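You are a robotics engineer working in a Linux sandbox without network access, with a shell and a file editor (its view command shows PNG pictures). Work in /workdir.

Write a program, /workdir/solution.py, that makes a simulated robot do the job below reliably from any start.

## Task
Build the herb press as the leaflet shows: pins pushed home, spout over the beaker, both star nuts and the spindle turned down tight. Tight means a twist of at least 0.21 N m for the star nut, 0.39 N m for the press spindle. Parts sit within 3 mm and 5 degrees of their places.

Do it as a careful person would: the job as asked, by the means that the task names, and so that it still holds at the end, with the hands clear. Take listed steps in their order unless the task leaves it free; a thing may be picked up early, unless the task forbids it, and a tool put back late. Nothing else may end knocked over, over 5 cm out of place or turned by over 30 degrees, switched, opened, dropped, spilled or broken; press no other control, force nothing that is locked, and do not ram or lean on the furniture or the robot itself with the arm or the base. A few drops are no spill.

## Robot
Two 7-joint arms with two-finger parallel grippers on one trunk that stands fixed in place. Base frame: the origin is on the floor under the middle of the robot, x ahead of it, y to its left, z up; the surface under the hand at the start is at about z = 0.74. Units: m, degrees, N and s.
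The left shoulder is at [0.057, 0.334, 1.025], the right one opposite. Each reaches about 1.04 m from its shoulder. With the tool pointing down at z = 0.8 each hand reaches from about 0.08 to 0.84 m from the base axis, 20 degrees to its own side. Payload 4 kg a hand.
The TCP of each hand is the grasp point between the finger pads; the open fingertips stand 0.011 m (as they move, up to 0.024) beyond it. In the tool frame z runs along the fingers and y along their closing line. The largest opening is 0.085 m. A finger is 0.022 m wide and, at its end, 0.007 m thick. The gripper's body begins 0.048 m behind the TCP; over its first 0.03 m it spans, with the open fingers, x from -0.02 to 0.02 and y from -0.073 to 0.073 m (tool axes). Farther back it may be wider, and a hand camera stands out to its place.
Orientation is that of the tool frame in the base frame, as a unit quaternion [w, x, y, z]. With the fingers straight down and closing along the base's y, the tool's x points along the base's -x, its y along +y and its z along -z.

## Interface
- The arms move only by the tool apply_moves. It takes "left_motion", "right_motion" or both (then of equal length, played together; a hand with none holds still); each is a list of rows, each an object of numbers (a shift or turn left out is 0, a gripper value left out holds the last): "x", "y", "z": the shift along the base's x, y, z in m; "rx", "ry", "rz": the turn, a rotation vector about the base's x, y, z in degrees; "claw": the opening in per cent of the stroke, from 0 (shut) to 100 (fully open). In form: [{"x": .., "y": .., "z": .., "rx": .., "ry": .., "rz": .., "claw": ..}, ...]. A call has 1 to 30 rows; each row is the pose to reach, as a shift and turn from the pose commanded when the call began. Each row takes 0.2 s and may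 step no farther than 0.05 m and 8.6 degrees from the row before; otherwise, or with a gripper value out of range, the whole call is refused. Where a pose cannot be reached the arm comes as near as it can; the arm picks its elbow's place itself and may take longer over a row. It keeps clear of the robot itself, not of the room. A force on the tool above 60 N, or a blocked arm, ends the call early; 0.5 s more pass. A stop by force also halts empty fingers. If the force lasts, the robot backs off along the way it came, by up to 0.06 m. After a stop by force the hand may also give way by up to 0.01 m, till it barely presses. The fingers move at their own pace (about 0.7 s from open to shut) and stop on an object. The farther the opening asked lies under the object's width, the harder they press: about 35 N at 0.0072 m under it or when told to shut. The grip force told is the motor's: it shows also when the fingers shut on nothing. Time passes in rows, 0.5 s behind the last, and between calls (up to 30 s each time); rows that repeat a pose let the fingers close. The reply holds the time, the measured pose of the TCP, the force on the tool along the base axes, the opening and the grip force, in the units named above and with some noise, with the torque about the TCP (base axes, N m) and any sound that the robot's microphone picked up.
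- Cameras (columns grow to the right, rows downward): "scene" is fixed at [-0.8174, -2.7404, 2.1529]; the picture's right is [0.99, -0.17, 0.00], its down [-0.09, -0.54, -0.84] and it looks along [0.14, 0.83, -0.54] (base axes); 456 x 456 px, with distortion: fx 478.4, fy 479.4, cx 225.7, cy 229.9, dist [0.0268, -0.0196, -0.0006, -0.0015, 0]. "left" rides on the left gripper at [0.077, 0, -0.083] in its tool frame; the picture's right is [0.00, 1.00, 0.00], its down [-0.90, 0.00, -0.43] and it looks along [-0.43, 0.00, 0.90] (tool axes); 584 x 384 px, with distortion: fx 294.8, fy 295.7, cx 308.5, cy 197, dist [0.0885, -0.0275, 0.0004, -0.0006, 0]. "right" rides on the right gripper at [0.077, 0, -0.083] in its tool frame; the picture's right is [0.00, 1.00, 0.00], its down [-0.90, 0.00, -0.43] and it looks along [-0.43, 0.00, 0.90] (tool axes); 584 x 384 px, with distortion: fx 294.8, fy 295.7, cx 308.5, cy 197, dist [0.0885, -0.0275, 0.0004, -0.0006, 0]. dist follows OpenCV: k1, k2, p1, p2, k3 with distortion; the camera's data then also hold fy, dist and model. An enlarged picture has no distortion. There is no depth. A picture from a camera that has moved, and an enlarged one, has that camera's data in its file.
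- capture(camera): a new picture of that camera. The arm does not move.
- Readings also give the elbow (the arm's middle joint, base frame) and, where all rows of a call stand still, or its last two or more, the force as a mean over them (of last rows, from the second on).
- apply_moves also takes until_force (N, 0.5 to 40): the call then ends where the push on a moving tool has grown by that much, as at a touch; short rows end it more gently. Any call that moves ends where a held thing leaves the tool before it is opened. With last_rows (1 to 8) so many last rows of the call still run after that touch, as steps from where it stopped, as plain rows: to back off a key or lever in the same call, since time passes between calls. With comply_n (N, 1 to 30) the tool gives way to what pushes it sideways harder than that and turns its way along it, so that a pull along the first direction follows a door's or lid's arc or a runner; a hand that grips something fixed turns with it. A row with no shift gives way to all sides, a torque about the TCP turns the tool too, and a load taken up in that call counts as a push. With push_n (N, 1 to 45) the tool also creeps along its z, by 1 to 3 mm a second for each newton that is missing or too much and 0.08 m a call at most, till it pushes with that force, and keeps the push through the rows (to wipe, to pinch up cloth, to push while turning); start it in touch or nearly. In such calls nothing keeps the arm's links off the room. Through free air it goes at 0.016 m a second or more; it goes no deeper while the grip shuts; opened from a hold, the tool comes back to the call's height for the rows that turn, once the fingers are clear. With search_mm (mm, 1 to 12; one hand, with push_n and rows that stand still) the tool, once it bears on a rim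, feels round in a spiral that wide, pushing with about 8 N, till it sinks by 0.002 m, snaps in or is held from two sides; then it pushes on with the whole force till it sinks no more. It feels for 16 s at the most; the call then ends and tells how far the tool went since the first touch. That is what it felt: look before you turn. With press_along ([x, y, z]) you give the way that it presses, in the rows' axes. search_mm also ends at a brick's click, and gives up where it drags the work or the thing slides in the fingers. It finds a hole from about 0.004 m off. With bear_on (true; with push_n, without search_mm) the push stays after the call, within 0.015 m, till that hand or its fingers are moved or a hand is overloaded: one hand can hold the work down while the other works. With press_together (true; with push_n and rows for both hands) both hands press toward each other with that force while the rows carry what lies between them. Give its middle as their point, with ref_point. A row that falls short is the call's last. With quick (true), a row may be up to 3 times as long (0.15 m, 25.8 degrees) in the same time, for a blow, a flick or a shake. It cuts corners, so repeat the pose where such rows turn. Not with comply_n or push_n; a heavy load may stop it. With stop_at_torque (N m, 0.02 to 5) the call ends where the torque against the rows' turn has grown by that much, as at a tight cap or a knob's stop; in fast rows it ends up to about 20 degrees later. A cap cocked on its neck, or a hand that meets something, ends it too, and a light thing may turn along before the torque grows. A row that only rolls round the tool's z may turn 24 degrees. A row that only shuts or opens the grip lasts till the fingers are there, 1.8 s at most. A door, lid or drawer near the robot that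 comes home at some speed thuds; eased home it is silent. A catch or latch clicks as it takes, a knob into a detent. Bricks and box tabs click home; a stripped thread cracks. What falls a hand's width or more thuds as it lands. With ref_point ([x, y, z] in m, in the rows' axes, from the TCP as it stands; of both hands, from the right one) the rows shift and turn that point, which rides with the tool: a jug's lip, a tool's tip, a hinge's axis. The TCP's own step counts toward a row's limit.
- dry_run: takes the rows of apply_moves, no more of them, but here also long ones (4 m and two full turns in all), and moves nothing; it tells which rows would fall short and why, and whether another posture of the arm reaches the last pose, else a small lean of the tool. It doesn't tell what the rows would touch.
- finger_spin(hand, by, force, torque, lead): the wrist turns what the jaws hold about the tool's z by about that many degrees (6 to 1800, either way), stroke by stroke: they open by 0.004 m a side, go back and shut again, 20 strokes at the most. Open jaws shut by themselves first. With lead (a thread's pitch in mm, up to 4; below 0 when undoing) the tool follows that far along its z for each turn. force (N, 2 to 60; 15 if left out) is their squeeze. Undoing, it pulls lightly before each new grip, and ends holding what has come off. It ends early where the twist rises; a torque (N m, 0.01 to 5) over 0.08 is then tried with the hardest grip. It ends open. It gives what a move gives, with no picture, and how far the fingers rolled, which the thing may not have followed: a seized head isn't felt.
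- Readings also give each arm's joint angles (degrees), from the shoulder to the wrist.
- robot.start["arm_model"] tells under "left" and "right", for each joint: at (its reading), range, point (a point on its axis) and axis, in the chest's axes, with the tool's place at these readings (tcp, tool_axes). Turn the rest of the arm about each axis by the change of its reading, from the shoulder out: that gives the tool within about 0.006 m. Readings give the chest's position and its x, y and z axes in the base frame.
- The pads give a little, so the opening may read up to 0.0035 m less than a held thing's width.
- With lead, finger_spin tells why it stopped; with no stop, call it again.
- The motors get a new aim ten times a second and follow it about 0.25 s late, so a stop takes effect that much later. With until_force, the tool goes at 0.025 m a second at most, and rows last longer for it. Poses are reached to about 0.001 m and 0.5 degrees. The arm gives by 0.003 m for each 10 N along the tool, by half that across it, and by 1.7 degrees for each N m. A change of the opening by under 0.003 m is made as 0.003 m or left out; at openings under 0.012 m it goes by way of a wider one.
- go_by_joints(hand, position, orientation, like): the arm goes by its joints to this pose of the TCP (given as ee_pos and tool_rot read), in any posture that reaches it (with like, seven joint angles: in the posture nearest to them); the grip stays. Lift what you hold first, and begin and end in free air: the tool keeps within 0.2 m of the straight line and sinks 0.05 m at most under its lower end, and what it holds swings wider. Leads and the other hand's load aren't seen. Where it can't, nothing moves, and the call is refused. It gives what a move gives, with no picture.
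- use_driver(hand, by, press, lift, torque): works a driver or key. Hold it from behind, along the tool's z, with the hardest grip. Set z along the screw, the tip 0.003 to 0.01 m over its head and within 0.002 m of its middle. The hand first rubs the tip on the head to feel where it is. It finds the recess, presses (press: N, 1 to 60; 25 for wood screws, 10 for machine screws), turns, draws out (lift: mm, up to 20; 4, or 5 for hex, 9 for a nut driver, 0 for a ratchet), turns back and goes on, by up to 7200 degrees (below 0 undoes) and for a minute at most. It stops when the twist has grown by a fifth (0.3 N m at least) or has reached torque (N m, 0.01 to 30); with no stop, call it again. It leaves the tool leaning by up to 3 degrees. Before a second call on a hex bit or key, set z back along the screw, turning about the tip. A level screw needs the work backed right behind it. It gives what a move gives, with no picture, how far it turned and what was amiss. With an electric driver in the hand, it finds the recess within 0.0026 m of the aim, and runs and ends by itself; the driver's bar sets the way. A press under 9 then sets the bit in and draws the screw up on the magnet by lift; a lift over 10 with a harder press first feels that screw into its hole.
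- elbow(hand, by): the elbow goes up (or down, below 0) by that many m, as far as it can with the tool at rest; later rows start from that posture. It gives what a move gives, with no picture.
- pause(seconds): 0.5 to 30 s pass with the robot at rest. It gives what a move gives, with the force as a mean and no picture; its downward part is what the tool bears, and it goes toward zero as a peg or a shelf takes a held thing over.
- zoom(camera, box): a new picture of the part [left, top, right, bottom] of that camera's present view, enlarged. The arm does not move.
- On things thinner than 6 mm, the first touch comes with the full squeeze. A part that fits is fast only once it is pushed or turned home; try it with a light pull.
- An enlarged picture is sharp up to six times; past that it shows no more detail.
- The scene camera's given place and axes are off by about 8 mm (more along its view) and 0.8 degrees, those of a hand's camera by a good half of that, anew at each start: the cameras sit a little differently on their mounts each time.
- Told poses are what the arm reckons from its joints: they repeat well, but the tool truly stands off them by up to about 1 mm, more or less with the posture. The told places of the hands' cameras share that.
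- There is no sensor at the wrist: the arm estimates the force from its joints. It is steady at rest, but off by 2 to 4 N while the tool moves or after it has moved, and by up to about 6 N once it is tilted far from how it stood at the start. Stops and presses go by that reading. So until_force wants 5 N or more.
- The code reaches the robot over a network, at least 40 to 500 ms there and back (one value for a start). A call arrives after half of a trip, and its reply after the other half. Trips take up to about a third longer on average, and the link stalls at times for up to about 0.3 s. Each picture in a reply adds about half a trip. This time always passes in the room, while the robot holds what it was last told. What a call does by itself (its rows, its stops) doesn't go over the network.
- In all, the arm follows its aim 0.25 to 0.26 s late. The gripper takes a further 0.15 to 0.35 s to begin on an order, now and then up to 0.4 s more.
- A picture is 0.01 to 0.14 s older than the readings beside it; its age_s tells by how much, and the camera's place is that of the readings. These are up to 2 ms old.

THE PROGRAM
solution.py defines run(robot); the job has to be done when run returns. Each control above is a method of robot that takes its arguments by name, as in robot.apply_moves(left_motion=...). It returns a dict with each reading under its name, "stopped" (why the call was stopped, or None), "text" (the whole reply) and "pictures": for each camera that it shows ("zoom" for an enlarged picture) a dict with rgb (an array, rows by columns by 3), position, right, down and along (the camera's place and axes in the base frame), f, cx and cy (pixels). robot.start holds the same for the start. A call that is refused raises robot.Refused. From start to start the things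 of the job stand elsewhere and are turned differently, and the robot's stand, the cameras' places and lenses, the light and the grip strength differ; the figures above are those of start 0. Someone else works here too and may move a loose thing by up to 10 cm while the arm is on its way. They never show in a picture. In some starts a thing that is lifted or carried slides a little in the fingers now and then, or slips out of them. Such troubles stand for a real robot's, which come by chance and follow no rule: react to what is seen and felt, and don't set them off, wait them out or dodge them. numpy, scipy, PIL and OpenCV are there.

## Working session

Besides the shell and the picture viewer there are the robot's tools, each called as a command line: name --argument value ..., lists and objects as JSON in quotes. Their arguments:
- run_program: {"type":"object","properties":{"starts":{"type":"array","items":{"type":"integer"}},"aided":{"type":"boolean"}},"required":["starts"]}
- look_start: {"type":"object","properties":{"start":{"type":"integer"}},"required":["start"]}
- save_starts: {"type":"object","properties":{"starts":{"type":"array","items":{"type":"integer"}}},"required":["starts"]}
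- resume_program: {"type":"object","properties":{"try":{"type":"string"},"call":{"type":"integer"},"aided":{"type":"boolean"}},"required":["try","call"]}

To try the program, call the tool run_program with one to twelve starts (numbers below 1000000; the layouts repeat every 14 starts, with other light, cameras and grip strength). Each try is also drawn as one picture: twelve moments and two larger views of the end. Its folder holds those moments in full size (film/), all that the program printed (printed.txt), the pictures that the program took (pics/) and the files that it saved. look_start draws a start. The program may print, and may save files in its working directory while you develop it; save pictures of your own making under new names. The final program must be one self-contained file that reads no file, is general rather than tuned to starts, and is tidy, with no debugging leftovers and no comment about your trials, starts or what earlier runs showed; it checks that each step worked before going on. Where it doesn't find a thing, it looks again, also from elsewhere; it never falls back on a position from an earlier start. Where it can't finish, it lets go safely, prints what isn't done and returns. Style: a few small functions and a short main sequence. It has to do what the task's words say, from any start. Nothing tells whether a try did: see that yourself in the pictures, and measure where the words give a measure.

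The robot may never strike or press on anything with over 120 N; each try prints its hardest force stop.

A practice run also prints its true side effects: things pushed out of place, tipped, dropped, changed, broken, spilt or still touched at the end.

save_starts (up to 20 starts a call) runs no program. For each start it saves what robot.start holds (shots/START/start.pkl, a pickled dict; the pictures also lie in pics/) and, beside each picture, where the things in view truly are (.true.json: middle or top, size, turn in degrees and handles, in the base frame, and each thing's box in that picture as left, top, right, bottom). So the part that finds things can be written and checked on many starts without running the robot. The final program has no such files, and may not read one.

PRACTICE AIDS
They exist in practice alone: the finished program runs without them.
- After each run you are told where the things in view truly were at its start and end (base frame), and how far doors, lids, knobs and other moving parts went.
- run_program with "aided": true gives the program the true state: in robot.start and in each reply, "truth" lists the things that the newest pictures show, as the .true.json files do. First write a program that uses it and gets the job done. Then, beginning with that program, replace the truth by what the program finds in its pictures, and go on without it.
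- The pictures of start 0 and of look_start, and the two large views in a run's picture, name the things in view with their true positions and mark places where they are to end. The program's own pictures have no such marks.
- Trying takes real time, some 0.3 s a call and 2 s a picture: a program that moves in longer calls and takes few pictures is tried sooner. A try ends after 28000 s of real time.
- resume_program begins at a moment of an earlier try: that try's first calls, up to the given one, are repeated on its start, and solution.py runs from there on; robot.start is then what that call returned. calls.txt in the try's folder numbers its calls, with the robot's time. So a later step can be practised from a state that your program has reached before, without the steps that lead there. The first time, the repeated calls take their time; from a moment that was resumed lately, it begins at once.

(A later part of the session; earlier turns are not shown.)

```bash
cd /workdir && cat src/h_job.py src/i_turn.py; cat mk.sh dev_log.py t/cfg.py t/drop2.py
```

```text
class Job:
    """The two arms at work: one takes and fits a part while the other watches the press from the side."""

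    def __init__(self, robot):
        self.arms, self.scene = [Arm(robot, "left", 1), Arm(robot, "right", -1)], Scene()
        self.calibrated = False

    def other(self, arm):
        return self.arms[arm is self.arms[0]]

    def approach(self, arm, goal, opening=None):
        """Take the hand, with what it holds, by a free way to where it can go straight to the goal."""
        things = [*self.scene.without(arm.load), self.other(arm).hand]
        load = apply(inverse(arm.pose), arm.load.skin()) if arm.load else NO_LOAD
        way = route(arm, arm.state, goal, [round(arm.opening), opening or round(arm.opening)], things, load)
        if way is None:
            raise Failed(f"there is no free way for the {arm.name} hand")
        arm.travel(way[0], step=0.012)
        arm.cruise(way[1], opening)

    def bring(self, arm, goal, opening):
        self.approach(arm, goal, opening)
        if arm.feel(tool_pose(goal), 0.005, 15):
            raise Failed(f"the {arm.name} hand met something on its way")

    def carry(self, arm, pose):
        """Bring the load to a pose; the way is planned anew when it has slid in the fingers or touched something."""
        for _ in range(4):
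            self.approach(arm, arm.state_for(pose @ arm.grasp))
            if not (self.follow(arm) or arm.feel(pose @ arm.grasp, 0.005, 12)):
                return
        raise Failed(f"the {arm.load.kind} cannot be brought to its place")

    def park(self, arm):
        """Bring the hand to the side of the press, out of the other's way and with the press in view."""
        point = self.scene.base.place + 0.11 * UP
        goal = arm.facing(point, 0.47, 290 - arm.side * bearing_of(point - arm.shoulder), 25, -70 * arm.side, 35)
        if np.abs(goal - arm.state)[:3].max() > 0.015:
            self.bring(arm, goal, 85)
            arm.settle_elbow()

    def retire(self, arm):
        """Bring the hand high up on its own side; if no way is known, it first goes straight up as far as it can."""
        home = np.array([0.45, 0.42 * arm.side, 1.1, 0, 0, 180 * arm.side])
        try:
            self.bring(arm, home, 85)
        except Failed:
            with suppress(Failed):
                arm.travel(np.r_[arm.state[:2], 1.1, arm.state[3:]], step=0.012)
            arm.cruise(home, 85)
        arm.settle_elbow()

    def survey(self, shift):
        """Go over the table with both cameras and find the base. Returns the pictures."""
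        pictures = []
        for arm in sorted(self.arms, key=lambda arm: arm.side * arm.state[1], reverse=True):
            self.retire(arm)
        for arm in self.arms:
            for x, y in ((0.47, 0.1), (0.68, 0.1), (0.68, 0.42), (0.47, 0.4)):
                arm.cruise(np.array([x - shift, arm.side * (y + shift), 1.1, 0, -25, 180 * arm.side]))
                pictures.append(arm.look(screens=[self.other(arm).hand]))
        if self.scene.find_press(pictures) < SEEN / 2:
            raise Failed("the base is not seen")
        for arm in self.arms:
            arm.middle = self.scene.base.place[1]
        return pictures

    def calibrate(self, pictures):
        """Learn how the cameras sit on the hands, from views of the base with the hands turned this way and that."""
        point = self.scene.base.place + [-0.03, 0, 0.02]
        for arm in self.arms:
            home, views = arm.state, []
            for roll, lean in ((70, 25), (180, 35), (180, 15), (280, 25)):
                arm.cruise(arm.facing(point, 0.36, roll, lean))
                views.append(arm.look(point, 0.28, [self.other(arm).hand]))
            arm.cruise(home)
            views += [picture for picture in pictures if picture.arm is arm]
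            for reach in (0.012, 0.004, 0.002):
                share = self.scene.fit_press(views, [Play(views, (5, 5, 5, 0.7, 0.7, 0.7))], reach=reach)[self.scene.base]
            if share < SEEN:
                raise Failed("the base is not seen")
            arm.mount = inverse(views[0].tool) @ views[0].pose
        self.calibrated = True

    def take_stock(self, shift):
        """Find out afresh where everything is, from viewpoints shifted by so much."""
        pictures = self.survey(shift)
        if not self.calibrated:
            self.calibrate(pictures)
        self.scene.search(pictures)

    def confirm(self, arm, part):
        """Look at a loose part and bring its pose up to date."""
        picture = arm.look(part.centre, min(np.ptp(part.skin(), axis=0).max() + 0.06, 0.2), [self.other(arm).hand])
        if self.scene.locate(part, [picture]) < SEEN:
            raise Failed(f"the {part.kind} is not where it was")

    def follow(self, arm):
        """Look how the load sits in the fingers. Returns whether it has slid."""
        part, watcher = arm.load, self.other(arm)
        own, side = arm.look(screens=[watcher.hand]), watcher.look(part.centre, 2 * part.radius + 0.08, [arm.hand])
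        before = part.skin()
        self.scene.track(part, arm.hand, own, side)
        arm.grasp = inverse(part.pose) @ arm.pose
        return np.linalg.norm(part.skin() - before, axis=1).mean() > 0.004

    def observe(self, arm, part, spread, axes=None):
        """Look at the part and the press with both cameras; the part may be off by the spread."""
        point, watcher = part.place + 0.01 * UP, self.other(arm)
        own, side = arm.look(point, 0.17, [watcher.hand]), watcher.look(point, 0.2, [arm.hand])
        plays = [Play([part], spread, axes), Play([side], (1, 1, 1, 0.15, 0.15, 0.15)),
                 Play([own, part] if arm.load else [own], (0.6, 0.6, 0.6, 0.12, 0.12, 0.12), arm.pose)]
        shares = self.scene.fit_press([own, side], plays, [part] * (part not in self.scene.seats), 0.004)
        if arm.load and shares[part] < LIKELY and self.follow(arm):
            return self.observe(arm, part, spread, axes)
        if min(shares[part], max(shares[thing] for thing in self.scene.seats)) < SEEN:
            raise Failed(f"the {part.kind} or the press is not where it should be")
        error = own.tool @ arm.mount @ inverse(own.pose)
        for thing in shares:
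            thing.pose = error @ thing.pose
        if arm.load:
            arm.grasp = inverse(part.pose) @ arm.pose

    def take(self, plan, way=UP, lift=LIFT / 1000):
        """Grip the part and draw it out by so much, also if it slides in the fingers."""
        arm, part, grip = plan.arm, plan.part, plan.grip
        arm.tried.append(part.pose @ plan.grasp)
        self.scene.handled = part
        self.park(self.other(arm))
        self.bring(arm, arm.state_for(part.pose @ plan.grasp @ along_z(-BACK_OFF)), grip.width + GAP)
        for back in (30, 0):
            self.confirm(arm, part)
            if arm.feel(part.pose @ plan.grasp @ along_z(-back), 0.004, 10):
                raise Failed(f"the hand met something on its way to the {part.kind}")
        arm.grip(grip.squeeze)
        if not -3.5 < arm.opening - grip.width < 4.5:
            raise Failed(f"the fingers missed the {part.kind}")
        self.confirm(arm, part)
        arm.hold(part, grip.squeeze)
        level = (part.skin() @ way).min() + lift
        for _ in range(4):
            stuck = arm.feel(frame((level - (part.skin() @ way).min()) * way) @ arm.pose, 0.005, 15)
            if not (self.follow(arm) or stuck):
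                return
        raise Failed(f"the {part.kind} does not come free")

    def let_go(self, arm):
        arm.load = None
        arm.grip(arm.opening + GAP)
        arm.feel(arm.pose @ along_z(-20), 0.005, 12)
        arm.travel(tool_state(arm.pose @ along_z(20 - BACK_OFF), arm.state[5]), step=0.01)

    def lay_down(self, arm, target):
        self.carry(arm, along_z(LIFT) @ target)
        arm.feel(along_z(-4) @ target @ arm.grasp)
        if arm.load.place[2] > target[2, 3] + 0.02:
            arm.press(-UP, 8, search_mm=3)
        self.let_go(arm)

    def align(self, arm, step, spin, height):
        """Bring the load to this height in front of its seat, by sight. Returns the seat."""
        for _ in range(4):
            self.observe(arm, arm.load, (3, 0.3, 3, 0.5, 5, 0.5), arm.pose)
            target = self.scene.seat(step) @ spin
            miss = inverse(target @ along_z(height)) @ arm.load.pose
            arm.feel(target @ along_z(height) @ arm.grasp, 0.004, 12)
            if np.linalg.norm(miss[:3, 3] * [1, 1, 0.3]) < 0.0015 and tilt_of(miss) < 1.2:
                break
        return target

    def insert(self, arm, step, target):
        """Feel the load into its seat. Returns whether it got there."""
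        def height():
            return apply(inverse(target), arm.load.place)[2] * 1000

        doubt = max(3, step.entry / 5)
        arm.feel(target @ along_z(-doubt - 1) @ arm.grasp)
        if height() > (35 if step.kind == "pin" else doubt):
            arm.press(-target[:3, 2], 8, search_mm=3)
        before = 36
        while step.kind == "pin" and height() < before - 1:
            before = height()
            arm.press(-target[:3, 2], 16)
        return abs(height()) < doubt

    def detour(self, part, step, now, later):
        return cheapest(choose_detour(arm, part, *self.scene.task(step), now, later) for arm in self.arms)

    def relocate(self, plan):
        self.take(plan)
        self.lay_down(plan.arm, plan.target)
        plan.part.pose = plan.target
        self.confirm(plan.arm, plan.part)

    def prepare(self):
        """Go through the steps in thought, and move now what would be hard to get at once the press has risen."""
        later = list(self.scene.things)
        if missing := NEEDED - Counter(thing.kind for thing in later):
            raise Failed("not seen: " + ", ".join(missing))
        for step in STEPS:
            parts = [part for part in self.scene.of_kind(step.kind) if part in later]
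            plan = cheapest(choose(self.arms, part, *self.scene.task(step), later) for part in parts)
            if not plan and step.kind not in SLOTS:
                early, late = (self.detour(parts[0], step, now, later) for now in (self.scene.things, later))
                if early and (not late or early.cost < late.cost - 1):
                    self.relocate(early)
            later[later.index(plan.part if plan else parts[0])] = Thing(step.kind, self.scene.seat(step))

    def plan(self, step):
        """The best way to bring a part for this step to its seat; a part that lies badly is laid down anew first."""
        things = self.scene.things
        parts = [part for part in self.scene.of_kind(step.kind) if part not in self.scene.seats]
        if not parts:
            raise Failed(f"no loose {step.kind} is seen")
        for last_try in (False, True):
            if plan := cheapest(choose(self.arms, part, *self.scene.task(step), things) for part in parts):
                return plan
            if not last_try and (plan := self.detour(parts[0], step, things, things)):
                self.relocate(plan)
        raise Failed(f"no hand can take the {step.kind} as it lies")

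    def mount(self, step):
        """Take the part for a step, put it into its seat and see that it sits there."""
        plan = self.plan(step)
        arm, part, spin = plan.arm, plan.part, inverse(self.scene.seat(step)) @ plan.target
        off = apply(inverse(plan.target), part.place)
        if np.hypot(*off[:2]) < 0.012 and -0.02 < off[2] < step.entry / 1000:
            self.take(plan, plan.target[:3, 2], step.entry / 1000 - off[2])
        else:
            self.take(plan)
        self.carry(arm, plan.target @ along_z(step.entry + HOVER))
        for height in step.entry + HOVER + np.array([0, 8, -6, 4]):
            target = self.align(arm, step, spin, height)
            if self.insert(arm, step, target):
                break
            arm.feel(target @ along_z(step.entry + HOVER) @ arm.grasp, 0.004, 15)
        else:
            raise Failed(f"the {step.kind} does not go into its seat")
        self.let_go(arm)
        self.observe(arm, part, (2, 2, 2, 2, 2, 5))
        miss = inverse(self.scene.seat(step)) @ part.pose
        if np.linalg.norm(miss[:3, 3]) > 0.003 or tilt_of(miss) > 5:
            raise Failed(f"the {step.kind} does not sit in its seat")
        self.scene.seats[part] = inverse(self.scene.base.pose) @ part.pose
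        self.scene.built.append(part)

    def clear(self):
        """After trouble: put back what a hand holds, open the fingers and draw the hands back."""
        for arm in self.arms:
            with suppress(Failed):
                if arm.load:
                    self.lay_down(arm, arm.origin)
            with suppress(Failed):
                if arm.load:
                    arm.feel(frame((TABLE - arm.load.skin()[:, 2].min()) * UP) @ arm.pose, 0.004)
                if arm.load or room(arm.pose, round(arm.opening), self.scene.things) < 0.01:
                    self.let_go(arm)


class Turning:
    """A hand that turns a nut or the spindle down, stroke by stroke, leaning no more than its reach asks."""

    def __init__(self, arm, part, lean):
        self.arm, self.part, self.lean, self.drive = arm, part, lean, DRIVES[part.kind]
        self.heading = bearing_of(part.place - arm.shoulder)
        self.end = self.heading + (150 if self.drive.lift else 180) * arm.side - self.drive.stroke / 2

    def pose(self, yaw, lift=0):
        """The tool's pose at this yaw; where the fingers grip the part, their lean goes round with it."""
        drive, heading = self.drive, self.heading if self.drive.lift else yaw - 180
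        return (yawed(heading, self.part.place + (drive.height + lift) / 1000 * UP) @ frame(turn=(0, -self.lean, 0))
                @ yawed(yaw - heading) @ DOWN @ along_z(drive.depth - fingertip(drive.squeeze or 29)))

    def states(self, first, last, step=8, lift=0):
        yaws = np.linspace(first, last, int(abs(last - first) / step) + 2)
        return [tool_state(self.pose(yaw, lift), yaw) for yaw in yaws]

    def cost(self):
        poses = [self.pose(self.end + turn, lift) for turn in range(0, self.drive.stroke, 15) for lift in (0, 40)]
        return self.arm.strain(np.array(poses)).max() + (self.lean / 12) ** 2

    def start(self):
        latest = self.end + self.drive.stroke + 5
        return latest - (latest - yaw_of(self.part.pose) - self.drive.phase) % self.drive.period

    def wring(self):
        """Turn on in small steps. Returns whether the twist grows as at a tight thread."""
        arm, opening, before = self.arm, self.arm.opening, 0
        for _ in range(20):
            yaw = arm.state[5] - 0.8
            arm.go(*[tool_state(self.pose(yaw), yaw)] * 3)
            wedged = arm.opening > opening + 1.5 and not self.drive.lift
            if min(arm.moment[2], max(before, arm.moment[2] - 0.25)) > self.drive.twist or wedged:
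                return True
            before = arm.moment[2]
        return False

    def stroke(self, floor):
        """One stroke, slow near the floor of the thread. Returns whether the part is tight."""
        arm, part, drive, tight = self.arm, self.part, self.drive, False
        if not drive.lift:
            arm.grip(drive.squeeze)
        while not tight and (yaw := arm.state[5]) > self.end + 2:
            step = 2 if part.place[2] < floor + 0.002 else 7
            states = self.states(yaw, max(yaw - 18 * step, self.end), step)[1:]
            if arm.go(*states, turn=8.5, stop_at_torque=drive.stop) or arm.moment[2] > drive.stop:
                tight = self.wring()
            part.pose = frame(-drive.pitch / 1000 * UP * (yaw - arm.state[5]) / 360) @ part.pose
        part.pose = yawed(arm.state[5] + drive.slack - drive.phase, np.r_[part.place[:2], max(part.place[2], floor)])
        return tight

    def free(self):
        """Take the fingers off the part."""
        yaw = self.arm.state[5] + (self.drive.slack or 3)
        self.arm.travel(*self.states(self.arm.state[5], yaw)[1:])
        self.arm.grip(self.drive.opening)
        self.arm.travel(tool_state(self.pose(yaw, self.drive.lift), yaw), step=0.012)

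    def engage(self):
        """Roll back for a new stroke and set the fingers on the part."""
        self.arm.travel(*self.states(self.arm.state[5], self.start(), 7, self.drive.lift)[1:])
        if self.arm.feel(self.pose(self.start()), 0.005, 10):
            raise Failed(f"the fingers do not get round the {self.part.kind}")


def tighten(job, step):
    scene, part = job.scene, job.scene.built[-1]
    turning = min((Turning(arm, part, lean) for arm in job.arms for lean in (0, 6, 12, 18, 25)), key=Turning.cost)
    arm, drive = turning.arm, turning.drive
    job.park(job.other(arm))
    job.bring(arm, tool_state(turning.pose(turning.start(), 40), turning.start()), drive.opening)
    job.observe(arm, part, (1, 1, 1, 1, 1, 5))
    floor = scene.seat(step)[2, 3] - step.thread / 1000
    for _ in range(int((step.thread / drive.pitch + 3) * 360 / (drive.stroke - drive.slack))):
        turning.engage()
        tight = turning.stroke(floor)
        scene.seats[part] = inverse(scene.base.pose) @ part.pose
        turning.free()
        if tight:
            break
    arm.travel(tool_state(turning.pose(arm.state[5], 40), arm.state[5]), step=0.01)
    job.observe(arm, part, (1, 1, 4, 1, 1, 5))
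    scene.seats[part] = inverse(scene.base.pose) @ part.pose
    if not tight or part.place[2] > floor + 0.002:
        raise Failed(f"the {part.kind} is not turned down tight")


def persist(job, action, *arguments):
    """Try an action; after trouble, clear the hands, look over the table again and try anew. Returns whether it worked."""
    for attempt, shift in enumerate((0, 0, 0.02, -0.02, 0.04, 0, -0.04)):
        try:
            if attempt or not job.calibrated:
                job.take_stock(shift)
            action(job, *arguments)
            return True
        except (Failed, job.arms[0].robot.Refused) as trouble:
            print(f"Trouble: {trouble}.")
            job.clear()
    return False


def run(robot):
    job = Job(robot)
    persist(job, Job.prepare)
    for number, step in enumerate(STEPS):
        if not (persist(job, Job.mount, step) and (not step.thread or persist(job, tighten, step))):
            print("Not done:", ", ".join(left.kind for left in STEPS[number:]))
            break
    else:
        print("The press is built; the nuts and the spindle are tight.")
    for arm in job.arms:
        with suppress(Failed):
            job.park(arm)
#!/bin/bash
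# dev: mk.sh [extra files] -> solution.py = src + extras
cd /workdir
cat src/*.py "$@" > solution.py
python3 -m py_compile solution.py && wc -l solution.py


# ---- development only: saves every picture and fit, logs calls
import pickle as _pickle, time as _time, traceback as _tb
np.set_printoptions(precision=2, suppress=True, linewidth=200)
_S = dict(n=0, t=0, calls=0, fits=0, truth=None, el=[9, -9])
_KIND={'steel upright':'upright','locking pin':'pin','small beaker':'beaker','juice pan':'pan','perforated basket':'basket','pressure plate':'plate','press crossbar':'crossbar','star nut':'nut','press spindle':'spindle','drilled rest':'rest','herb press base':'base','pin cradle':'cradle','leaflet':'leaflet'}
_print = print
def print(*a):
    with open('log.txt', 'a') as f: _print(*a, file=f)
    if str(a[0]).startswith(('Not done', 'The press')): _print(*a)
def _log(*a): print('[c%d t%d p%d]' % (_S['calls'], _S['t'], _S['n'] - 1), *a)
class _Robot:
    def __init__(s, r): s.r = r; s.start = r.start; s.Refused = r.Refused
    def __getattr__(s, n):
        def f(**k):
            _S['calls'] += 1
            try: o = getattr(s.r, n)(**k)
            except s.r.Refused as e: _log('REFUSED', n, str(e)[:150]); raise
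            _S['t'] = o.get('time', _S['t']); _S['last'] = o
            if n == 'apply_moves': _S['M'] = _S.get('M', [])[-20:] + [(o['left_moment'][2], o['right_moment'][2])]
            if n != 'zoom': _S['joints'] = [o.get(h + '_joint angles') for h in ('left', 'right')]
            opts = {a: b for a, b in k.items() if 'motion' not in a and a != 'press_along'}
            if o.get('stopped') and not ('until_force' in k and 'as much as was asked' in o['stopped']): _log('stop', opts, str(o['stopped'])[:20 if 'as much as was asked' in o['stopped'] else 250])
            elif 'search_mm' in k: _log('search', [l for l in o['text'].split('\n') if not l.startswith(('left_', 'right_', 'time', 'chest'))])
            for key in o:
                if 'sound' in key and o[key]: _log('SOUND', o[key])
            if 'back' in o['text'].split('time:')[0]: _log('TEXT', o['text'].split('time:')[0][:300])
            if 'left_elbow' in o:
                _S['el'] = [min(_S['el'][0], o['left_elbow'][1], -o['right_elbow'][1]), max(_S['el'][1], o['left_elbow'][1], -o['right_elbow'][1])]
                for h in ('left', 'right'):
                    j = o[h + '_joint angles']
                    if h + '_motion' in k and (abs(j[6]) > 173 or abs(j[4]) > 150 or not 5 < j[5] < 115 or j[3] > 143.5): _log('JOINTS', h, j)
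            return o
        return f
_look = Arm.look
def _saved_look(self, *a, **k):
    p = _look(self, *a, **k); o = _S['last']
    d = dict(o['pictures']['zoom']); d.update(tool=self.pose, mount=self.mount, hand=self.name, width=self.opening / 1000,
        screens=[(t.pose, round(t.solids[0].pose[1, 3] * 2000 - 7)) for t in p.screens], truth=o.get('truth'))
    p.number = _S['n']; _pickle.dump(d, open(f"p{_S['n']:03d}.pkl", 'wb')); _S['n'] += 1
    return p
Arm.look = _saved_look
_fit = fit
def fit(things, pictures, plays, others, *reach, **k):
    before = [(t.kind, t.pose) for t in things]; pb = [p.pose for p in pictures]
    out = _fit(things, pictures, plays, others, *reach, **k)
    if not _S.get('tracking'): _S['shares'] = dict(zip(things, out))
    if len(pictures) < 3 and (len(pictures) == 1 or len(things) > 1):
        ix = {m: ('t', things.index(m)) if m in things else ('p', pictures.index(m)) for pl in plays for m in pl.axes}
        _pickle.dump(dict(before=before, after=[(t.kind, t.pose) for t in things], others=[(t.kind, t.pose) for t in others], shares=out, reach=reach,
            plays=[(pl.spread, [(ix[m], ax) for m, ax in pl.axes.items()]) for pl in plays],
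            pics=[(p.number, b, p.pose) for p, b in zip(pictures, pb)]), open(f"f{pictures[0].number:03d}.pkl", 'wb'))
    return out
def _d(a, b): m = inverse(a) @ b; return np.r_[m[:3, 3] * 1000, turn_of(m)].round(1)
def _wrap(cls, name, after):
    old = getattr(cls, name)
    def new(self, *a, **k):
        pre = [x.pose for x in a if isinstance(x, Thing)]; t0 = _time.process_time()
        try: out = old(self, *a, **k)
        except Failed as e: _log('FAILED in', name, ':', e, {t.kind: round(float(s), 2) for t, s in _S.get('shares', {}).items()} if name in ('observe', 'confirm') else ''); raise
        after(self, out, pre, _time.process_time() - t0, *a); return out
    setattr(cls, name, new)
_wrap(Job, 'confirm', lambda j, o, pre, dt, arm, part: _log(' confirm %.2f' % _S['shares'][part], _d(pre[0], part.pose), 'w%.1f' % arm.opening))
_wrap(Job, 'observe', lambda j, o, pre, dt, arm, part, *a: _log(' observe %.2f base %.2f' % (_S['shares'].get(part, 0), _S['shares'].get(j.scene.base, 0)), _d(pre[0], part.pose), 'base', j.scene.base.place[:2] * 1000, round(yaw_of(j.scene.base.pose), 2)))
_wrap(Job, 'plan', lambda j, o, pre, dt, step: _log('PLAN', step.kind, o.arm.name, 'w', o.grip.width, o.part.place[:2] * 1000, o.arm.state_for(o.part.pose @ o.grasp)[3:].round(), o.arm.state_for(o.target @ o.grasp)[3:].round(), 'cost %.1f cpu %.1f' % (o.cost, dt)))
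_wrap(Job, 'insert', lambda j, o, pre, dt, arm, step, target: _log(' insert', o, _d(target, arm.load.pose), 'F', arm.force))
_wrap(Job, 'mount', lambda j, o, pre, dt, step: _log('SEATED', step.kind, _d(j.scene.base.pose @ step.seat, j.scene.built[-1].pose), 'cpu %.0f' % dt))
_wrap(Job, 'calibrate', lambda j, o, pre, dt, *a: _log('mounts', [np.r_[a.mount[:3, 3] * 1000, turn_of(a.mount)] for a in j.arms], _S['shares'].values()))
_wrap(Scene, 'search', lambda s, o, pre, dt, *a: _log('found %.0fs' % dt, ' '.join('%s(%d,%d)' % (t.kind, *(t.place[:2] * 1000)) for t in s.things if t not in s.built)))
_wrap(Turning, 'wring', lambda t, o, pre, dt: _log(' wring', o, t.part.kind, ' '.join('%.2f' % m[t.arm.side < 0] for m in _S['M'][-8:]), 'w %.1f' % t.arm.opening))
_wrap(Turning, 'stroke', lambda t, o, pre, dt, floor: o and _log('TIGHT', t.part.kind, t.arm.name, 'lean', t.lean, 'over floor %.1f' % ((t.part.place[2] - floor) * 1000)))
_wrap(Job, 'relocate', lambda j, o, pre, dt, plan: _log('RELOCATED', plan.part.kind, plan.arm.origin[:2, 3] * 1000, '->', plan.part.place[:2] * 1000, 'cost %.1f' % plan.cost))
_go = Arm.go
def _logged_go(self, *a, **k):
    load = self.load
    try: return _go(self, *a, **k)
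    except Failed as e:
        if load and not self.load: _log('SLIP', load.kind, 'at', (load.place * 1000).round(), 'from', (self.origin[:3, 3] * 1000).round(), 'w %.1f' % self.opening, 't since lift %.0f' % (_S['t'] - _S.get('lift', 0)))
        raise
Arm.go = _logged_go
_wrap(Arm, 'hold', lambda a, o, pre, dt, *r: _S.update(lift=_S['t']))
_track = Scene.track
def track(s, part, hand, *pictures):
    before = part.pose; tool = hand.pose; _S['tracking'] = 1; _track(s, part, hand, *pictures); out = part.pose is not before; _S['tracking'] = 0
    _pickle.dump(dict(kind=part.kind, before=before, after=part.pose, tool=tool, others=[(t.kind, t.pose) for t in s.without(part)], pics=[p.number for p in pictures]), open(f"t{pictures[0].number:03d}.pkl", 'wb'))
    if out: _log('SLID', part.kind, _d(inverse(tool) @ before @ inverse(before) @ tool, inverse(tool) @ part.pose @ inverse(before) @ tool), 't since lift %.0f' % (_S['t'] - _S.get('lift', 0)))
    return out
Scene.track = track
_run = run
def run(robot):
    try: _run(_Robot(robot))
    except Exception: _log(_tb.format_exc()[-900:]); _print('CRASH')
    _log('END elbows', _S['el'], 'cpu %.0f' % _time.process_time())

DROP_KINDS = set(GRIPS)

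# ---- dev: every part falls once, somewhere on its way; the threads are not turned
import random as _random
_rng = _random.Random(); _done = set()
_hold = Arm.hold
def _hold2(arm, part, squeeze):
    _hold(arm, part, squeeze); key = len(_S['job'].scene.built)
    _S['drop'] = 0 if key in _done or part.kind not in DROP_KINDS else _rng.choice((1, 2, 3, 3, 3, 4))
    if _S['drop']: _done.add(key)
Arm.hold = _hold2
_go3 = Arm.go
def _go4(arm, *goals, **k):
    if arm.load and _S.get('drop') and 'push_n' not in k and k.get('opening') is None:
        _S['drop'] -= 1
        if not _S['drop']:
            _go3(arm, arm.state + _rng.uniform(0.2, 1) * (goals[0] - arm.state), **k)
            load, arm.load = arm.load, None
            _log('DROP', load.kind, 'at', (load.place * 1000).round(), 'tilt %.0f' % tilt_of(load.pose), 'from', (arm.origin[:3, 3] * 1000).round())
            _go3(arm, *[arm.state] * 6, opening=arm.opening + 5); _go3(arm, *[arm.state] * 3, opening=0)
            if arm.opening > 3: _go3(arm, *[arm.state] * 6, opening=85)
            raise Failed('dropped')
    return _go3(arm, *goals, **k)
Arm.go = _go4
_init = Job.__init__
def _init2(job, robot): _init(job, robot); _S['job'] = job; _S['seen'] = []
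Job.__init__ = _init2
_look2 = Arm.look
def _look3(arm, *a, **k):
    p = _look2(arm, *a, **k); _S['seen'] = _S['seen'][-7:] + [_S['last'].get('truth') or []]; return p
Arm.look = _look3
_search = Scene.search
def _search2(scene, pictures):
    _search(scene, pictures)
    if scene.handled:
        kind = scene.handled.kind
        _log('TRUE', kind, sorted({(*(int(c * 1000) for c in t['centre']), round(t.get('tilt', 0))) for ts in _S['seen'] for t in ts if _KIND[t['name']] == kind}),
             'MINE', [(*(int(c * 1000) for c in t.centre), round(tilt_of(t.pose))) for t in scene.of_kind(kind)])
Scene.search = _search2
def tighten(job, step): pass
```

```bash
cd /workdir && ls runs | tail -12; for s in 2 5; do d=$(ls -d runs/040*start$s 2>/dev/null || ls -d runs/040* | grep "_$s\b"); echo $d; tail -32 $d/log.txt | cut -c1-330; done
```

```text
038_start80
038_start81
038_start82
038_start83
039_start1
039_start4
039_start6
039_start9
040_start12
040_start2
040_start5
040_start7
runs/040_start2
[c1294 t2465 p251] found 3s base(647,100) leaflet(953,103) rest(632,407) cradle(572,-309) spindle(735,338) nut(461,369) nut(462,369)
[c1294 t2465 p251] TRUE crossbar [(649, 100, 912, 0)] MINE [(648, 99, 912, 0)]
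[c1294 t2465 p251] FAILED in plan : no hand can take the nut as it lies 
[c1294 t2465 p251] FAILED in mount : no hand can take the nut as it lies 
Trouble: no hand can take the nut as it lies.
[c1333 t2553 p259] found 3s base(647,100) leaflet(953,102) rest(632,407) cradle(572,-309) spindle(735,338) nut(461,369) nut(462,369)
[c1333 t2553 p259] TRUE crossbar [(649, 100, 912, 0)] MINE [(648, 99, 912, 0)]
[c1333 t2553 p259] FAILED in plan : no hand can take the nut as it lies 
[c1333 t2553 p259] FAILED in mount : no hand can take the nut as it lies 
Trouble: no hand can take the nut as it lies.
[c1371 t2640 p267] found 3s base(647,100) leaflet(953,103) rest(632,407) cradle(572,-309) spindle(735,338) nut(462,369) nut(463,369)
[c1371 t2640 p267] TRUE crossbar [(649, 100, 912, 0)] MINE [(648, 99, 912, 0)]
[c1371 t2640 p267] FAILED in plan : no hand can take the nut as it lies 
[c1371 t2640 p267] FAILED in mount : no hand can take the nut as it lies 
Trouble: no hand can take the nut as it lies.
[c1407 t2722 p275] found 3s base(647,100) leaflet(954,103) rest(632,407) cradle(572,-309) spindle(735,338) nut(461,369) nut(462,369)
[c1407 t2722 p275] TRUE crossbar [(649, 100, 912, 0)] MINE [(648, 99, 912, 0)]
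[c1407 t2722 p275] FAILED in plan : no hand can take the nut as it lies 
[c1407 t2722 p275] FAILED in mount : no hand can take the nut as it lies 
Trouble: no hand can take the nut as it lies.
[c1447 t2812 p283] found 3s base(647,100) leaflet(953,103) rest(632,407) cradle(572,-309) spindle(735,338) nut(461,369) nut(463,369)
[c1447 t2812 p283] TRUE crossbar [(649, 100, 912, 0)] MINE [(648, 99, 912, 0)]
[c1447 t2812 p283] FAILED in plan : no hand can take the nut as it lies 
[c1447 t2812 p283] FAILED in mount : no hand can take the nut as it lies 
Trouble: no hand can take the nut as it lies.
[c1485 t2897 p291] found 3s base(647,100) leaflet(953,103) rest(632,407) cradle(572,-309) spindle(735,338) nut(461,369) nut(463,368)
[c1485 t2897 p291] TRUE crossbar [(649, 100, 912, 0)] MINE [(648, 99, 912, 0)]
[c1485 t2897 p291] FAILED in plan : no hand can take the nut as it lies 
[c1485 t2897 p291] FAILED in mount : no hand can take the nut as it lies 
Trouble: no hand can take the nut as it lies.
Not done: nut, nut, spindle
[c1495 t2944 p291] END elbows [0.098, 0.6132] cpu 825
runs/040_start5
[c1267 t2418 p253] found 3s base(597,-48) leaflet(900,-71) rest(679,239) cradle(505,-329) spindle(653,318) nut(396,-2) nut(396,-2)
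[c1267 t2418 p253] TRUE crossbar [(599, -49, 912, 0)] MINE [(598, -47, 912, 0)]
[c1267 t2418 p253] FAILED in plan : no hand can take the nut as it lies 
[c1267 t2418 p253] FAILED in mount : no hand can take the nut as it lies 
Trouble: no hand can take the nut as it lies.
[c1306 t2507 p261] found 4s base(597,-49) leaflet(900,-71) rest(679,239) cradle(504,-330) spindle(652,318) nut(396,-3) nut(396,-2)
[c1306 t2507 p261] TRUE crossbar [(599, -49, 912, 0)] MINE [(598, -48, 912, 0)]
[c1306 t2507 p261] FAILED in plan : no hand can take the nut as it lies 
[c1306 t2507 p261] FAILED in mount : no hand can take the nut as it lies 
Trouble: no hand can take the nut as it lies.
[c1344 t2592 p269] found 4s base(597,-49) leaflet(900,-71) rest(679,239) cradle(504,-329) spindle(652,318) nut(396,-2) nut(395,-2)
[c1344 t2592 p269] TRUE crossbar [(599, -49, 912, 0)] MINE [(598, -48, 913, 0)]
[c1344 t2592 p269] FAILED in plan : no hand can take the nut as it lies 
[c1344 t2592 p269] FAILED in mount : no hand can take the nut as it lies 
Trouble: no hand can take the nut as it lies.
[c1380 t2674 p277] found 4s base(597,-48) leaflet(900,-71) rest(678,238) cradle(504,-329) spindle(652,318) nut(396,-2) nut(395,-1)
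[c1380 t2674 p277] TRUE crossbar [(599, -49, 912, 0)] MINE [(598, -48, 912, 0)]
[c1380 t2674 p277] FAILED in plan : no hand can take the nut as it lies 
[c1380 t2674 p277] FAILED in mount : no hand can take the nut as it lies 
Trouble: no hand can take the nut as it lies.
[c1419 t2761 p285] found 3s base(597,-48) leaflet(900,-71) rest(679,239) cradle(504,-329) spindle(652,318) nut(396,-2) nut(395,-2)
[c1419 t2761 p285] TRUE crossbar [(599, -49, 912, 0)] MINE [(598, -47, 912, 0)]
[c1419 t2761 p285] FAILED in plan : no hand can take the nut as it lies 
[c1419 t2761 p285] FAILED in mount : no hand can take the nut as it lies 
Trouble: no hand can take the nut as it lies.
[c1457 t2846 p293] found 3s base(597,-48) leaflet(900,-71) rest(678,239) cradle(505,-329) spindle(652,318) nut(396,-2) nut(395,-2)
[c1457 t2846 p293] TRUE crossbar [(599, -49, 912, 0)] MINE [(598, -47, 912, 0)]
[c1457 t2846 p293] FAILED in plan : no hand can take the nut as it lies 
[c1457 t2846 p293] FAILED in mount : no hand can take the nut as it lies 
Trouble: no hand can take the nut as it lies.
Not done: nut, nut, spindle
[c1467 t2893 p293] END elbows [0.126, 0.62] cpu 1726
```

```bash
cd /workdir && cat fall.py fallplan.py find.py dry.py devlib.py sf.py
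```

```text
"""dev: benchmark of the search after a drop. fall.py [RUN[:pic]]..."""
exec(open('/workdir/devlib.py').read())
import os,ast
np.set_printoptions(precision=2)
def cases(run):
    out=[]; built=0; new=False
    for l in open(f'/workdir/runs/{run}/log.txt'):
        if 'SEATED' in l: built+=1
        if ' DROP ' in l or ' SLIP ' in l: new=True
        if (m:=re.search(r'p(\d+)\] TRUE (\w+) (\[.*\]) MINE',l)) and new: out.append((run,int(m[1]),m[2],ast.literal_eval(m[3]),built)); new=False
    return out
def load(run,last,kind,built):
    P=[pic(f'/workdir/runs/{run}/p{n:03d}.pkl') for n in range(last-7,last+1)]
    for n in range(last-8,0,-1):
        if os.path.exists(f:=f'/workdir/runs/{run}/t{n:03d}.pkl'): d=ld(f); L=[(d['kind'],d['after'])]+d['others']; break
        if os.path.exists(f:=f'/workdir/runs/{run}/f{n:03d}.pkl'): d=ld(f); L=d['after'][::-1]+d['others']; break
    S=Scene(); T=[Thing(k,p) for k,p in L]; S.base.pose=[t for t in T if t.kind=='base'][0].pose; S.handled=T[0]; S.things+=[t for t in T if t.kind!='base']
    for st in STEPS[:built]:
        t=min((t for t in S.of_kind(st.kind) if t is not S.handled),key=lambda t:np.linalg.norm(t.place-S.seat(st)[:3,3])); S.built.append(t); S.seats[t]=inverse(S.base.pose)@t.pose
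    S.fit_press(P,[],reach=.01); S.first_pictures=[pic(f'/workdir/runs/{run}/p{n:03d}.pkl') for n in range(8)]
    for a,b in zip(S.first_pictures,P): a.pose=a.tool@b.d['mount']
    d=ld(sorted(glob.glob(f'/workdir/runs/{run}/f*.pkl'))[0]); S.first_things=[Thing(k,p) for k,p in d['before']+d['others']]; return S,P
def check(run,last,kind,true,built):
    S,P=load(run,last,kind,built); old=list(S.things); t0=time.time(); S.search(P); dt=time.time()-t0; new=[t for t in S.things if t not in old]; txt=''
    for t in new:
        share=fit([t],P,[Play([t],[0]*6)],S.without(t),[0])[0]; txt+=' %s %s t%d s%.2f'%(t.kind,(t.centre*1000).round().astype(int),tilt_of(t.pose),share)
        if t.kind==kind:
            e=min(true,key=lambda e:np.linalg.norm(t.centre*1000-e[:3])); d=np.linalg.norm(t.centre*1000-e[:3]); a=abs(tilt_of(t.pose)-e[3])
            txt+=' err %.0f/%.0f%s'%(d,a,' BAD %s'%(true,) if d>6 or a>8 else '')
    miss=NEEDED-Counter(t.kind for t in S.things)
    print(f'{run}:{last}','%.0fs'%dt,txt,'MISSING %s %s'%(dict(miss),true) if miss else '',flush=True); return S,P
if __name__=='__main__':
    for a in sys.argv[1:]:
        run,*n=a.split(':')
        for c in cases(run):
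            if not n or str(c[1]) in n: check(*c)
exec(open('/workdir/dry.py').read().split("if __name__")[0])
exec('def cases'+open('/workdir/fall.py').read().split("def cases")[1].split("if __name__")[0]); import ast
for a in sys.argv[1:]:
    run,n=a.split(':'); c=[c for c in cases(run) if c[1]==int(n)][0]; S,P=check(*c); job=make(int(run.split('start')[1])%14); job.scene=S; job.what='fall'; t0=time.time()
    try: job.mount(STEPS[c[4]]); print('   ok %.0fs'%(time.time()-t0),job.bad,job.tight)
    except Failed as e: print('   FAILED',e,'%.0fs'%(time.time()-t0))
"""dev: offline finder on the first 16 pictures of runs; compares with scenes/"""
exec(open('/workdir/devlib.py').read())
np.set_printoptions(precision=1)
for run in sys.argv[1:]:
    P=[pic(f'/workdir/runs/{run}/p{k:03d}.pkl') for k in range(16)]; sv=P[:8]; cal=[P[8:12],P[12:16]]
    T=[Thing(k,p) for k,p in ld('/workdir/scenes/%d.pkl'%(int(run.split('start')[1])%14))]; S=Scene(); t0=time.time()
    s0=S.find_press(sv)
    for k in (0,1):
        v=cal[k]+sv[4*k:4*k+4]
        for reach in (.012,.004,.002): sh=S.fit_press(v,[Play(v,(5,5,5,.7,.7,.7))],reach=reach)[S.base]
    S.search(sv); print(run,'%.0fs'%(time.time()-t0),len(S.things),'base %.2f'%s0,end=' ')
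    for t in S.things:
        d=min([(np.linalg.norm(t.centre-o.centre),abs(tilt_of(t.pose)-tilt_of(o.pose))) for o in T if o.kind==t.kind] or [(1,0)])
        s=fit([t],sv,[Play([t],[0]*6)],S.without(t),[0])[0]
        if s<.72 or d[0]>.002 or d[1]>1: print('%s[%.0f %.0f %.2f]'%(t.kind[:4],d[0]*1000,d[1],s),end=' ')
    print('MISSING',[o.kind for o in T if not any(t.kind==o.kind and np.linalg.norm(t.centre-o.centre)<.004 for t in S.things)],flush=True)
"""dev: kinematic dry run of the whole job on saved scenes; checks reach, winding and collisions of every state"""
exec(open('/workdir/devlib.py').read())
import os
np.set_printoptions(precision=2)
V=int(os.environ.get('V',0))
class FR:
    Refused=KeyError
    def __init__(s,st): s.start=st
def make(layout,things=None):
    job=Job(FR(ld(f'/workdir/shots/{layout}/start.pkl'))); L=things or ld(f'/workdir/scenes/{layout}.pkl')
    job.scene.base.pose=L[0][1]; job.scene.things+=[Thing(k,p) for k,p in L[1:]]
    for a in job.arms:
        a.middle=L[0][1][1,3]; a.job=job; a.state=np.array([.47,.4*a.side,1.1,0,-25,180*a.side]); a.opening=85; put(a,a.state)
    job.bad=set(); job.tight={}; job.what=''; return job
def put(a,s):
    a.state=np.array(s); a.pose=tool_pose(s); a.hand=Thing('hand',a.pose,gripper(round(a.opening))); a.joints=a.posture(a.pose)[0]
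    if a.load: a.load.pose=a.pose@inverse(a.grasp)
def go(a,*goals,step=.04,turn=8,opening=None,**o):
    job=a.job
    if opening is not None:
        a.opening=min(opening,85)
        if opening<a.__dict__.get('width',0): a.opening=a.width
    for s in [s for p,q in zip((a.state,*goals),goals) for s in between(p,q,max(step,.01),8)]:
        old=a.joints; put(a,s); q=a.joints
        if np.abs(q-old).max()>45: job.bad.add(job.what+' JUMP')
        if not np.isfinite(a.strain(a.pose,.07)): job.bad.add(job.what+' STRAIN')
        if room(a.pose,round(a.opening),[job.other(a).hand])<.01: job.bad.add(job.what+' HANDS')
        r=room(a.pose,round(a.opening),[t for t in job.scene.things if t is not a.load and t is not a.__dict__.get('aim')])
        if r<.003 and 'turn' not in job.what: job.tight[job.what]=min(job.tight.get(job.what,9),round(float(r)*1000,1))
        if r<0: job.bad.add(job.what+' HIT')
    if 'stop_at_torque' in o:
        a.n=a.__dict__.get('n',0)+1
        if a.n%5==0: return 'torque'
Arm.go=go; Arm.settle_elbow=lambda a,most=0:None; Arm.press=lambda *a,**k:None
Job.confirm=Job.follow=lambda *a:None; Job.observe=lambda *a,**k:None
_take=Job.take
def take(job,plan,*a):
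    plan.arm.width=plan.grip.width; plan.arm.aim=plan.part; arm=plan.arm
    q=[arm.state_for(p@plan.grasp) for p in (plan.part.pose,plan.target)]; tilt=max(np.hypot(*s[3:5]) for s in q)
    if V or plan.cost>12 or job.what.startswith('prep') or plan.target[2,3]<.75 and plan.part.kind!='upright': print('   %-14s %-8s %-5s w%d cost %.1f'%(job.what,plan.part.kind,arm.name,plan.grip.width,plan.cost),(plan.part.place[:2]*1000).round(),q[0][3:].round(),arm.posture(tool_pose(q[0]))[0][3:].round(),'->',(plan.target[:2,3]*1000).round(),q[1][3:].round(),arm.posture(tool_pose(q[1]))[0][3:].round(),flush=True)
    _take(job,plan,*a)
Job.take=take
def insert(job,arm,step,target): arm.go(tool_state(target@arm.grasp,arm.state[5])); return True
Job.insert=insert
_lay=Job.lay_down
def lay(job,arm,target): _lay(job,arm,along_z(4)@target)
Job.lay_down=lay
def wring(t): t.part.pose=frame(-STEPS[len(t.arm.job.scene.built)-1].thread/1000*UP)@t.part.pose; t.arm.job.lean=(t.arm.name,t.lean,round(t.cost(),1)); return True
Turning.wring=wring
def dry(job,name):
    t0=time.time(); print(name,flush=True)
    try:
        job.what='prep'; job.prepare(); t1=time.time()
        for k,step in enumerate(STEPS):
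            job.what='%d%s'%(k,step.kind); job.mount(step)
            if step.thread:
                job.what+=' turn'
                for a in job.arms: a.aim=job.scene.built[-1]; a.width=29*(step.kind=='nut')
                tighten(job,step)
                if V or job.lean[2]>6: print('   ',job.what,job.lean)
        for a in job.arms: job.park(a)
        print('   ok %.0f+%.0fs'%(t1-t0,time.time()-t1),sorted(job.bad),job.tight,flush=True); return True
    except Failed as e: print('   FAILED',job.what,e,sorted(job.bad),'%.0fs'%(time.time()-t0),flush=True)
if __name__=='__main__':
    for s in sys.argv[1:]: dry(make(int(s)),'layout '+s)
import pickle,glob,sys,time,re
from PIL import Image
for f in sorted(glob.glob('/workdir/src/*.py')): exec(compile(open(f).read(),f,'exec'))
from types import SimpleNamespace as NS
np.set_printoptions(precision=4,suppress=True,linewidth=170)
def overlay(pic,things,scale=1,others=()):
    im=cv2.resize(pic.rgb,None,fx=scale,fy=scale,interpolation=cv2.INTER_CUBIC)
    for t in things:
        o=Outline(t,pic,[x for x in (*things,*others) if x is not t])
        for u,v in ((o.pixels()+.5)*scale-.5): cv2.circle(im,(int(round(u*16)),int(round(v*16))),10,(255,0,255),-1,cv2.LINE_AA,4)
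    return im
def sheet(ims,out,cols=3):
    h=max(i.shape[0] for i in ims);w=max(i.shape[1] for i in ims)
    o=np.zeros((h*((len(ims)+cols-1)//cols),w*cols,3),np.uint8)
    for k,i in enumerate(ims): o[h*(k//cols):h*(k//cols)+i.shape[0],w*(k%cols):w*(k%cols)+i.shape[1]]=i
    Image.fromarray(o).save(out)
def ld(f): return pickle.load(open(f,'rb'))
def pic(f):
    d=ld(f); p=Picture(d,NS(pose=d['tool'],mount=d['mount'],name=d['hand']),[Thing('hand',P,gripper(w)) for P,w in d['screens']]); p.truth=d.get('truth'); p.d=d; return p
def pics(run): return [pic(f) for f in sorted(glob.glob(f'/workdir/runs/{run}/p[0-9]*.pkl'))]
KIND={'steel upright':'upright','locking pin':'pin','small beaker':'beaker','juice pan':'pan','perforated basket':'basket','pressure plate':'plate','press crossbar':'crossbar','star nut':'nut','press spindle':'spindle','drilled rest':'rest','herb press base':'base','pin cradle':'cradle','leaflet':'leaflet'}
def true_pose(t):
    k=KIND[t['name']]; x,y,z=t['centre']; P=yawed(t['yaw']+90,(x,y,TABLE))
    if k=='base': return P@frame((.0325,0,0))
    if k=='pan': return P@frame((.0165,0,0))
    if k=='upright': return P@frame((0,0,.008))
    if k=='pin': return P@frame((-.006,0,.0173),(0,-90,0))
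    if k=='spindle' and t['tilt']>45: return P@frame((0,0,.0105),(0,-85,0))@frame((0,0,-.0445))
    return P
def truths(ts):
    out=[]
    for t in ts:
        k=KIND[t['name']]; P=true_pose(t)
        if not any(o.kind==k and np.linalg.norm(o.place-P[:3,3])<.02 for o in out): out.append(Thing(k,P))
    return out
def loadfit(run,n):
    f=ld(f'/workdir/runs/{run}/f{n:03d}.pkl'); P=[pic(f'/workdir/runs/{run}/p{k:03d}.pkl') for k,_,_ in f['pics']]
    return f,P
def showfit(run,n,scale=1):
    f,P=loadfit(run,n); T=[Thing(k,p) for k,p in f['after']]; O=[Thing(k,p) for k,p in f['others']]
    for p,(_,b,a) in zip(P,f['pics']): p.pose=a
    return [overlay(p,T,scale,O) for p in P]
def refit(run,n,**kw):
    f,P=loadfit(run,n); T=[Thing(k,p) for k,p in f['before']]; O=[Thing(k,p) for k,p in f['others']]
    for p,(_,b,a) in zip(P,f['pics']): p.pose=b
    plays=[]
    for spread,members in f['plays']:
        pl=Play([],[0]*6); pl.spread=spread; pl.axes={(T if w=='t' else P)[i]:ax for (w,i),ax in members}; plays.append(pl)
    return T,P,plays,O,f
def shapefit(kind,make,x0,cases,rounds=4,prior=1.0,reach=.001,show=True):
    """cases: list of (T,P,plays,O); joint Gauss-Newton over the shape's parameters and all plays"""
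    x=np.array(x0,float)
    def put(x):
        S=make(*x)
        for T,*_ in cases:
            for t in T:
                if t.kind==kind: t.solids=S; t.body=[s for s in S if not s.mark]
    for r in range(rounds):
        put(x); N=np.eye(len(x))/prior**2; b=(np.array(x0)-x)/prior**2; sh=[]
        for T,P,plays,O in cases:
            s=fit(T,P,plays,O,[reach]*len(T)) ; A=[];R=[];W=[]
            for t in T:
                if t.kind==kind: sh.append(s[T.index(t)])
                for p in P:
                    oth=[o for o in (*T,*O) if o is not t]; o=Outline(t,p,oth)
                    if not len(o.points): continue
                    o.match(0); J=np.zeros((len(o.points),len(x)))
                    if t.kind==kind:
                        for k in range(len(x)):
                            o2=Outline(Thing(kind,t.pose,make(*(x+1e-3*np.eye(len(x))[k]))),p,oth)
                            if len(o2.points)==len(o.points): J[:,k]=((o2.pixels()-o.pixels())*o.normals).sum(1)/1e-3
                    places=apply(t.pose,o.points); local=apply(inverse(p.pose),places)
                    pull=np.c_[o.normals,-(o.normals*local[:,:2]).sum(1)/local[:,2]]; pull=(pull*p.f/local[:,2:])@p.pose[:3,:3].T
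                    A.append(np.hstack([J]+[q.lever(t,places,pull)-q.lever(p,places,pull) for q in plays])); R.append(o.misses()); W.append(o.weight/(1+(o.misses()/1.5)**2)**2/2.25)
            A,R,W=np.vstack(A),np.hstack(R),np.hstack(W); H=(A.T*W)@A; g=(A.T*W)@R; n=len(x); C=inverse(H[n:,n:]+np.eye(len(H)-n))
            N+=H[:n,:n]-H[:n,n:]@C@H[n:,:n]; b+=g[:n]-H[:n,n:]@C@g[n:]
        x=x+np.linalg.solve(N,b)
        if show: print(x.round(2),np.round(sh,2))
    put(x); return x
exec(open('/workdir/devlib.py').read())
import os
run=[d for d in sorted(os.listdir('/workdir/runs')) if d.startswith(sys.argv[1])][0]
a=sys.argv[2:]; sc=1
if a[0]=='-s': sc=float(a[1]); a=a[2:]
ims=[]
for n in map(int,a):
    ims+=showfit(run,n,sc) if os.path.exists(f'/workdir/runs/{run}/f{n:03d}.pkl') else [cv2.resize(ld(f'/workdir/runs/{run}/p{n:03d}.pkl')['rgb'],None,fx=sc,fy=sc)]
sheet(ims,'/workdir/v/a.png',2 if len(ims)<=4 and sc>=1 else 3 if len(ims)<=6 else 4)
```

```bash
cd /workdir && for s in 2 5; do grep -n "found" runs/040_start$s/log.txt | sed -E 's/base\([^)]*\)|leaflet\([^)]*\)|rest\([^)]*\)|cradle\([^)]*\)|upright\([^)]*\)|pin\([^)]*\)|beaker\([^)]*\)|pan\([^)]*\)|basket\([^)]*\)|plate\([^)]*\)//g' | tr -s ' ' | head -12; done
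```

```text
2:[c103 t171 p15] found 38s crossbar(488,246) spindle(735,338) nut(533,366) nut(597,-147)
10:[c178 t316 p28] found 85s crossbar(487,246) spindle(735,338) nut(461,369) nut(462,369)
27:[c293 t531 p52] found 31s crossbar(487,246) spindle(735,338) nut(461,369) nut(462,369) 
46:[c425 t783 p80] found 18s crossbar(489,244) spindle(735,338) nut(461,370) nut(462,369) 
64:[c530 t979 p102] found 18s crossbar(489,243) spindle(734,338) nut(461,369) nut(462,369) 
82:[c653 t1211 p126] found 17s crossbar(489,243) spindle(735,338) nut(461,369) nut(462,368) 
97:[c758 t1413 p147] found 74s crossbar(489,242) spindle(735,338) nut(461,369) nut(463,369) 
106:[c837 t1574 p160] found 80s crossbar(489,240) spindle(735,338) nut(461,369) nut(462,369) 
123:[c962 t1813 p184] found 22s crossbar(489,238) spindle(735,338) nut(461,369) nut(462,369) 
140:[c1093 t2060 p208] found 15s crossbar(489,238) spindle(735,338) nut(461,369) nut(462,369) 
157:[c1204 t2262 p232] found 30s spindle(735,338) nut(461,369) nut(462,369) crossbar(515,200)
170:[c1294 t2465 p251] found 3s spindle(735,338) nut(461,369) nut(462,369)
2:[c105 t174 p15] found 50s crossbar(508,200) spindle(652,318) nut(532,-326) nut(689,-269)
10:[c171 t310 p26] found 128s crossbar(508,200) spindle(652,319) nut(531,-320) nut(615,279)
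27:[c286 t524 p50] found 96s crossbar(508,200) spindle(652,318) nut(530,-319) nut(637,12)
45:[c407 t743 p76] found 167s crossbar(508,200) spindle(652,319) nut(531,-323) nut(510,-183)
63:[c525 t967 p100] found 163s crossbar(508,200) spindle(652,318) nut(488,-230) nut(450,-204)
68:[c563 t1056 p108] found 141s crossbar(508,200) spindle(652,318) nut(530,-322) nut(497,-353)
86:[c686 t1297 p132] found 173s crossbar(508,200) spindle(652,319) nut(531,-320) nut(497,-350)
103:[c798 t1514 p156] found 133s crossbar(508,200) spindle(652,319) nut(396,-2) nut(396,-2)
121:[c920 t1748 p182] found 23s crossbar(508,200) spindle(652,318) nut(396,-2) nut(395,-2) 
140:[c1046 t1985 p208] found 15s crossbar(507,200) spindle(652,318) nut(396,-2) nut(395,-2) 
157:[c1169 t2205 p232] found 28s spindle(652,319) nut(396,-2) nut(395,-2) crossbar(522,166)
171:[c1267 t2418 p253] found 3s spindle(653,318) nut(396,-2) nut(396,-2)
```

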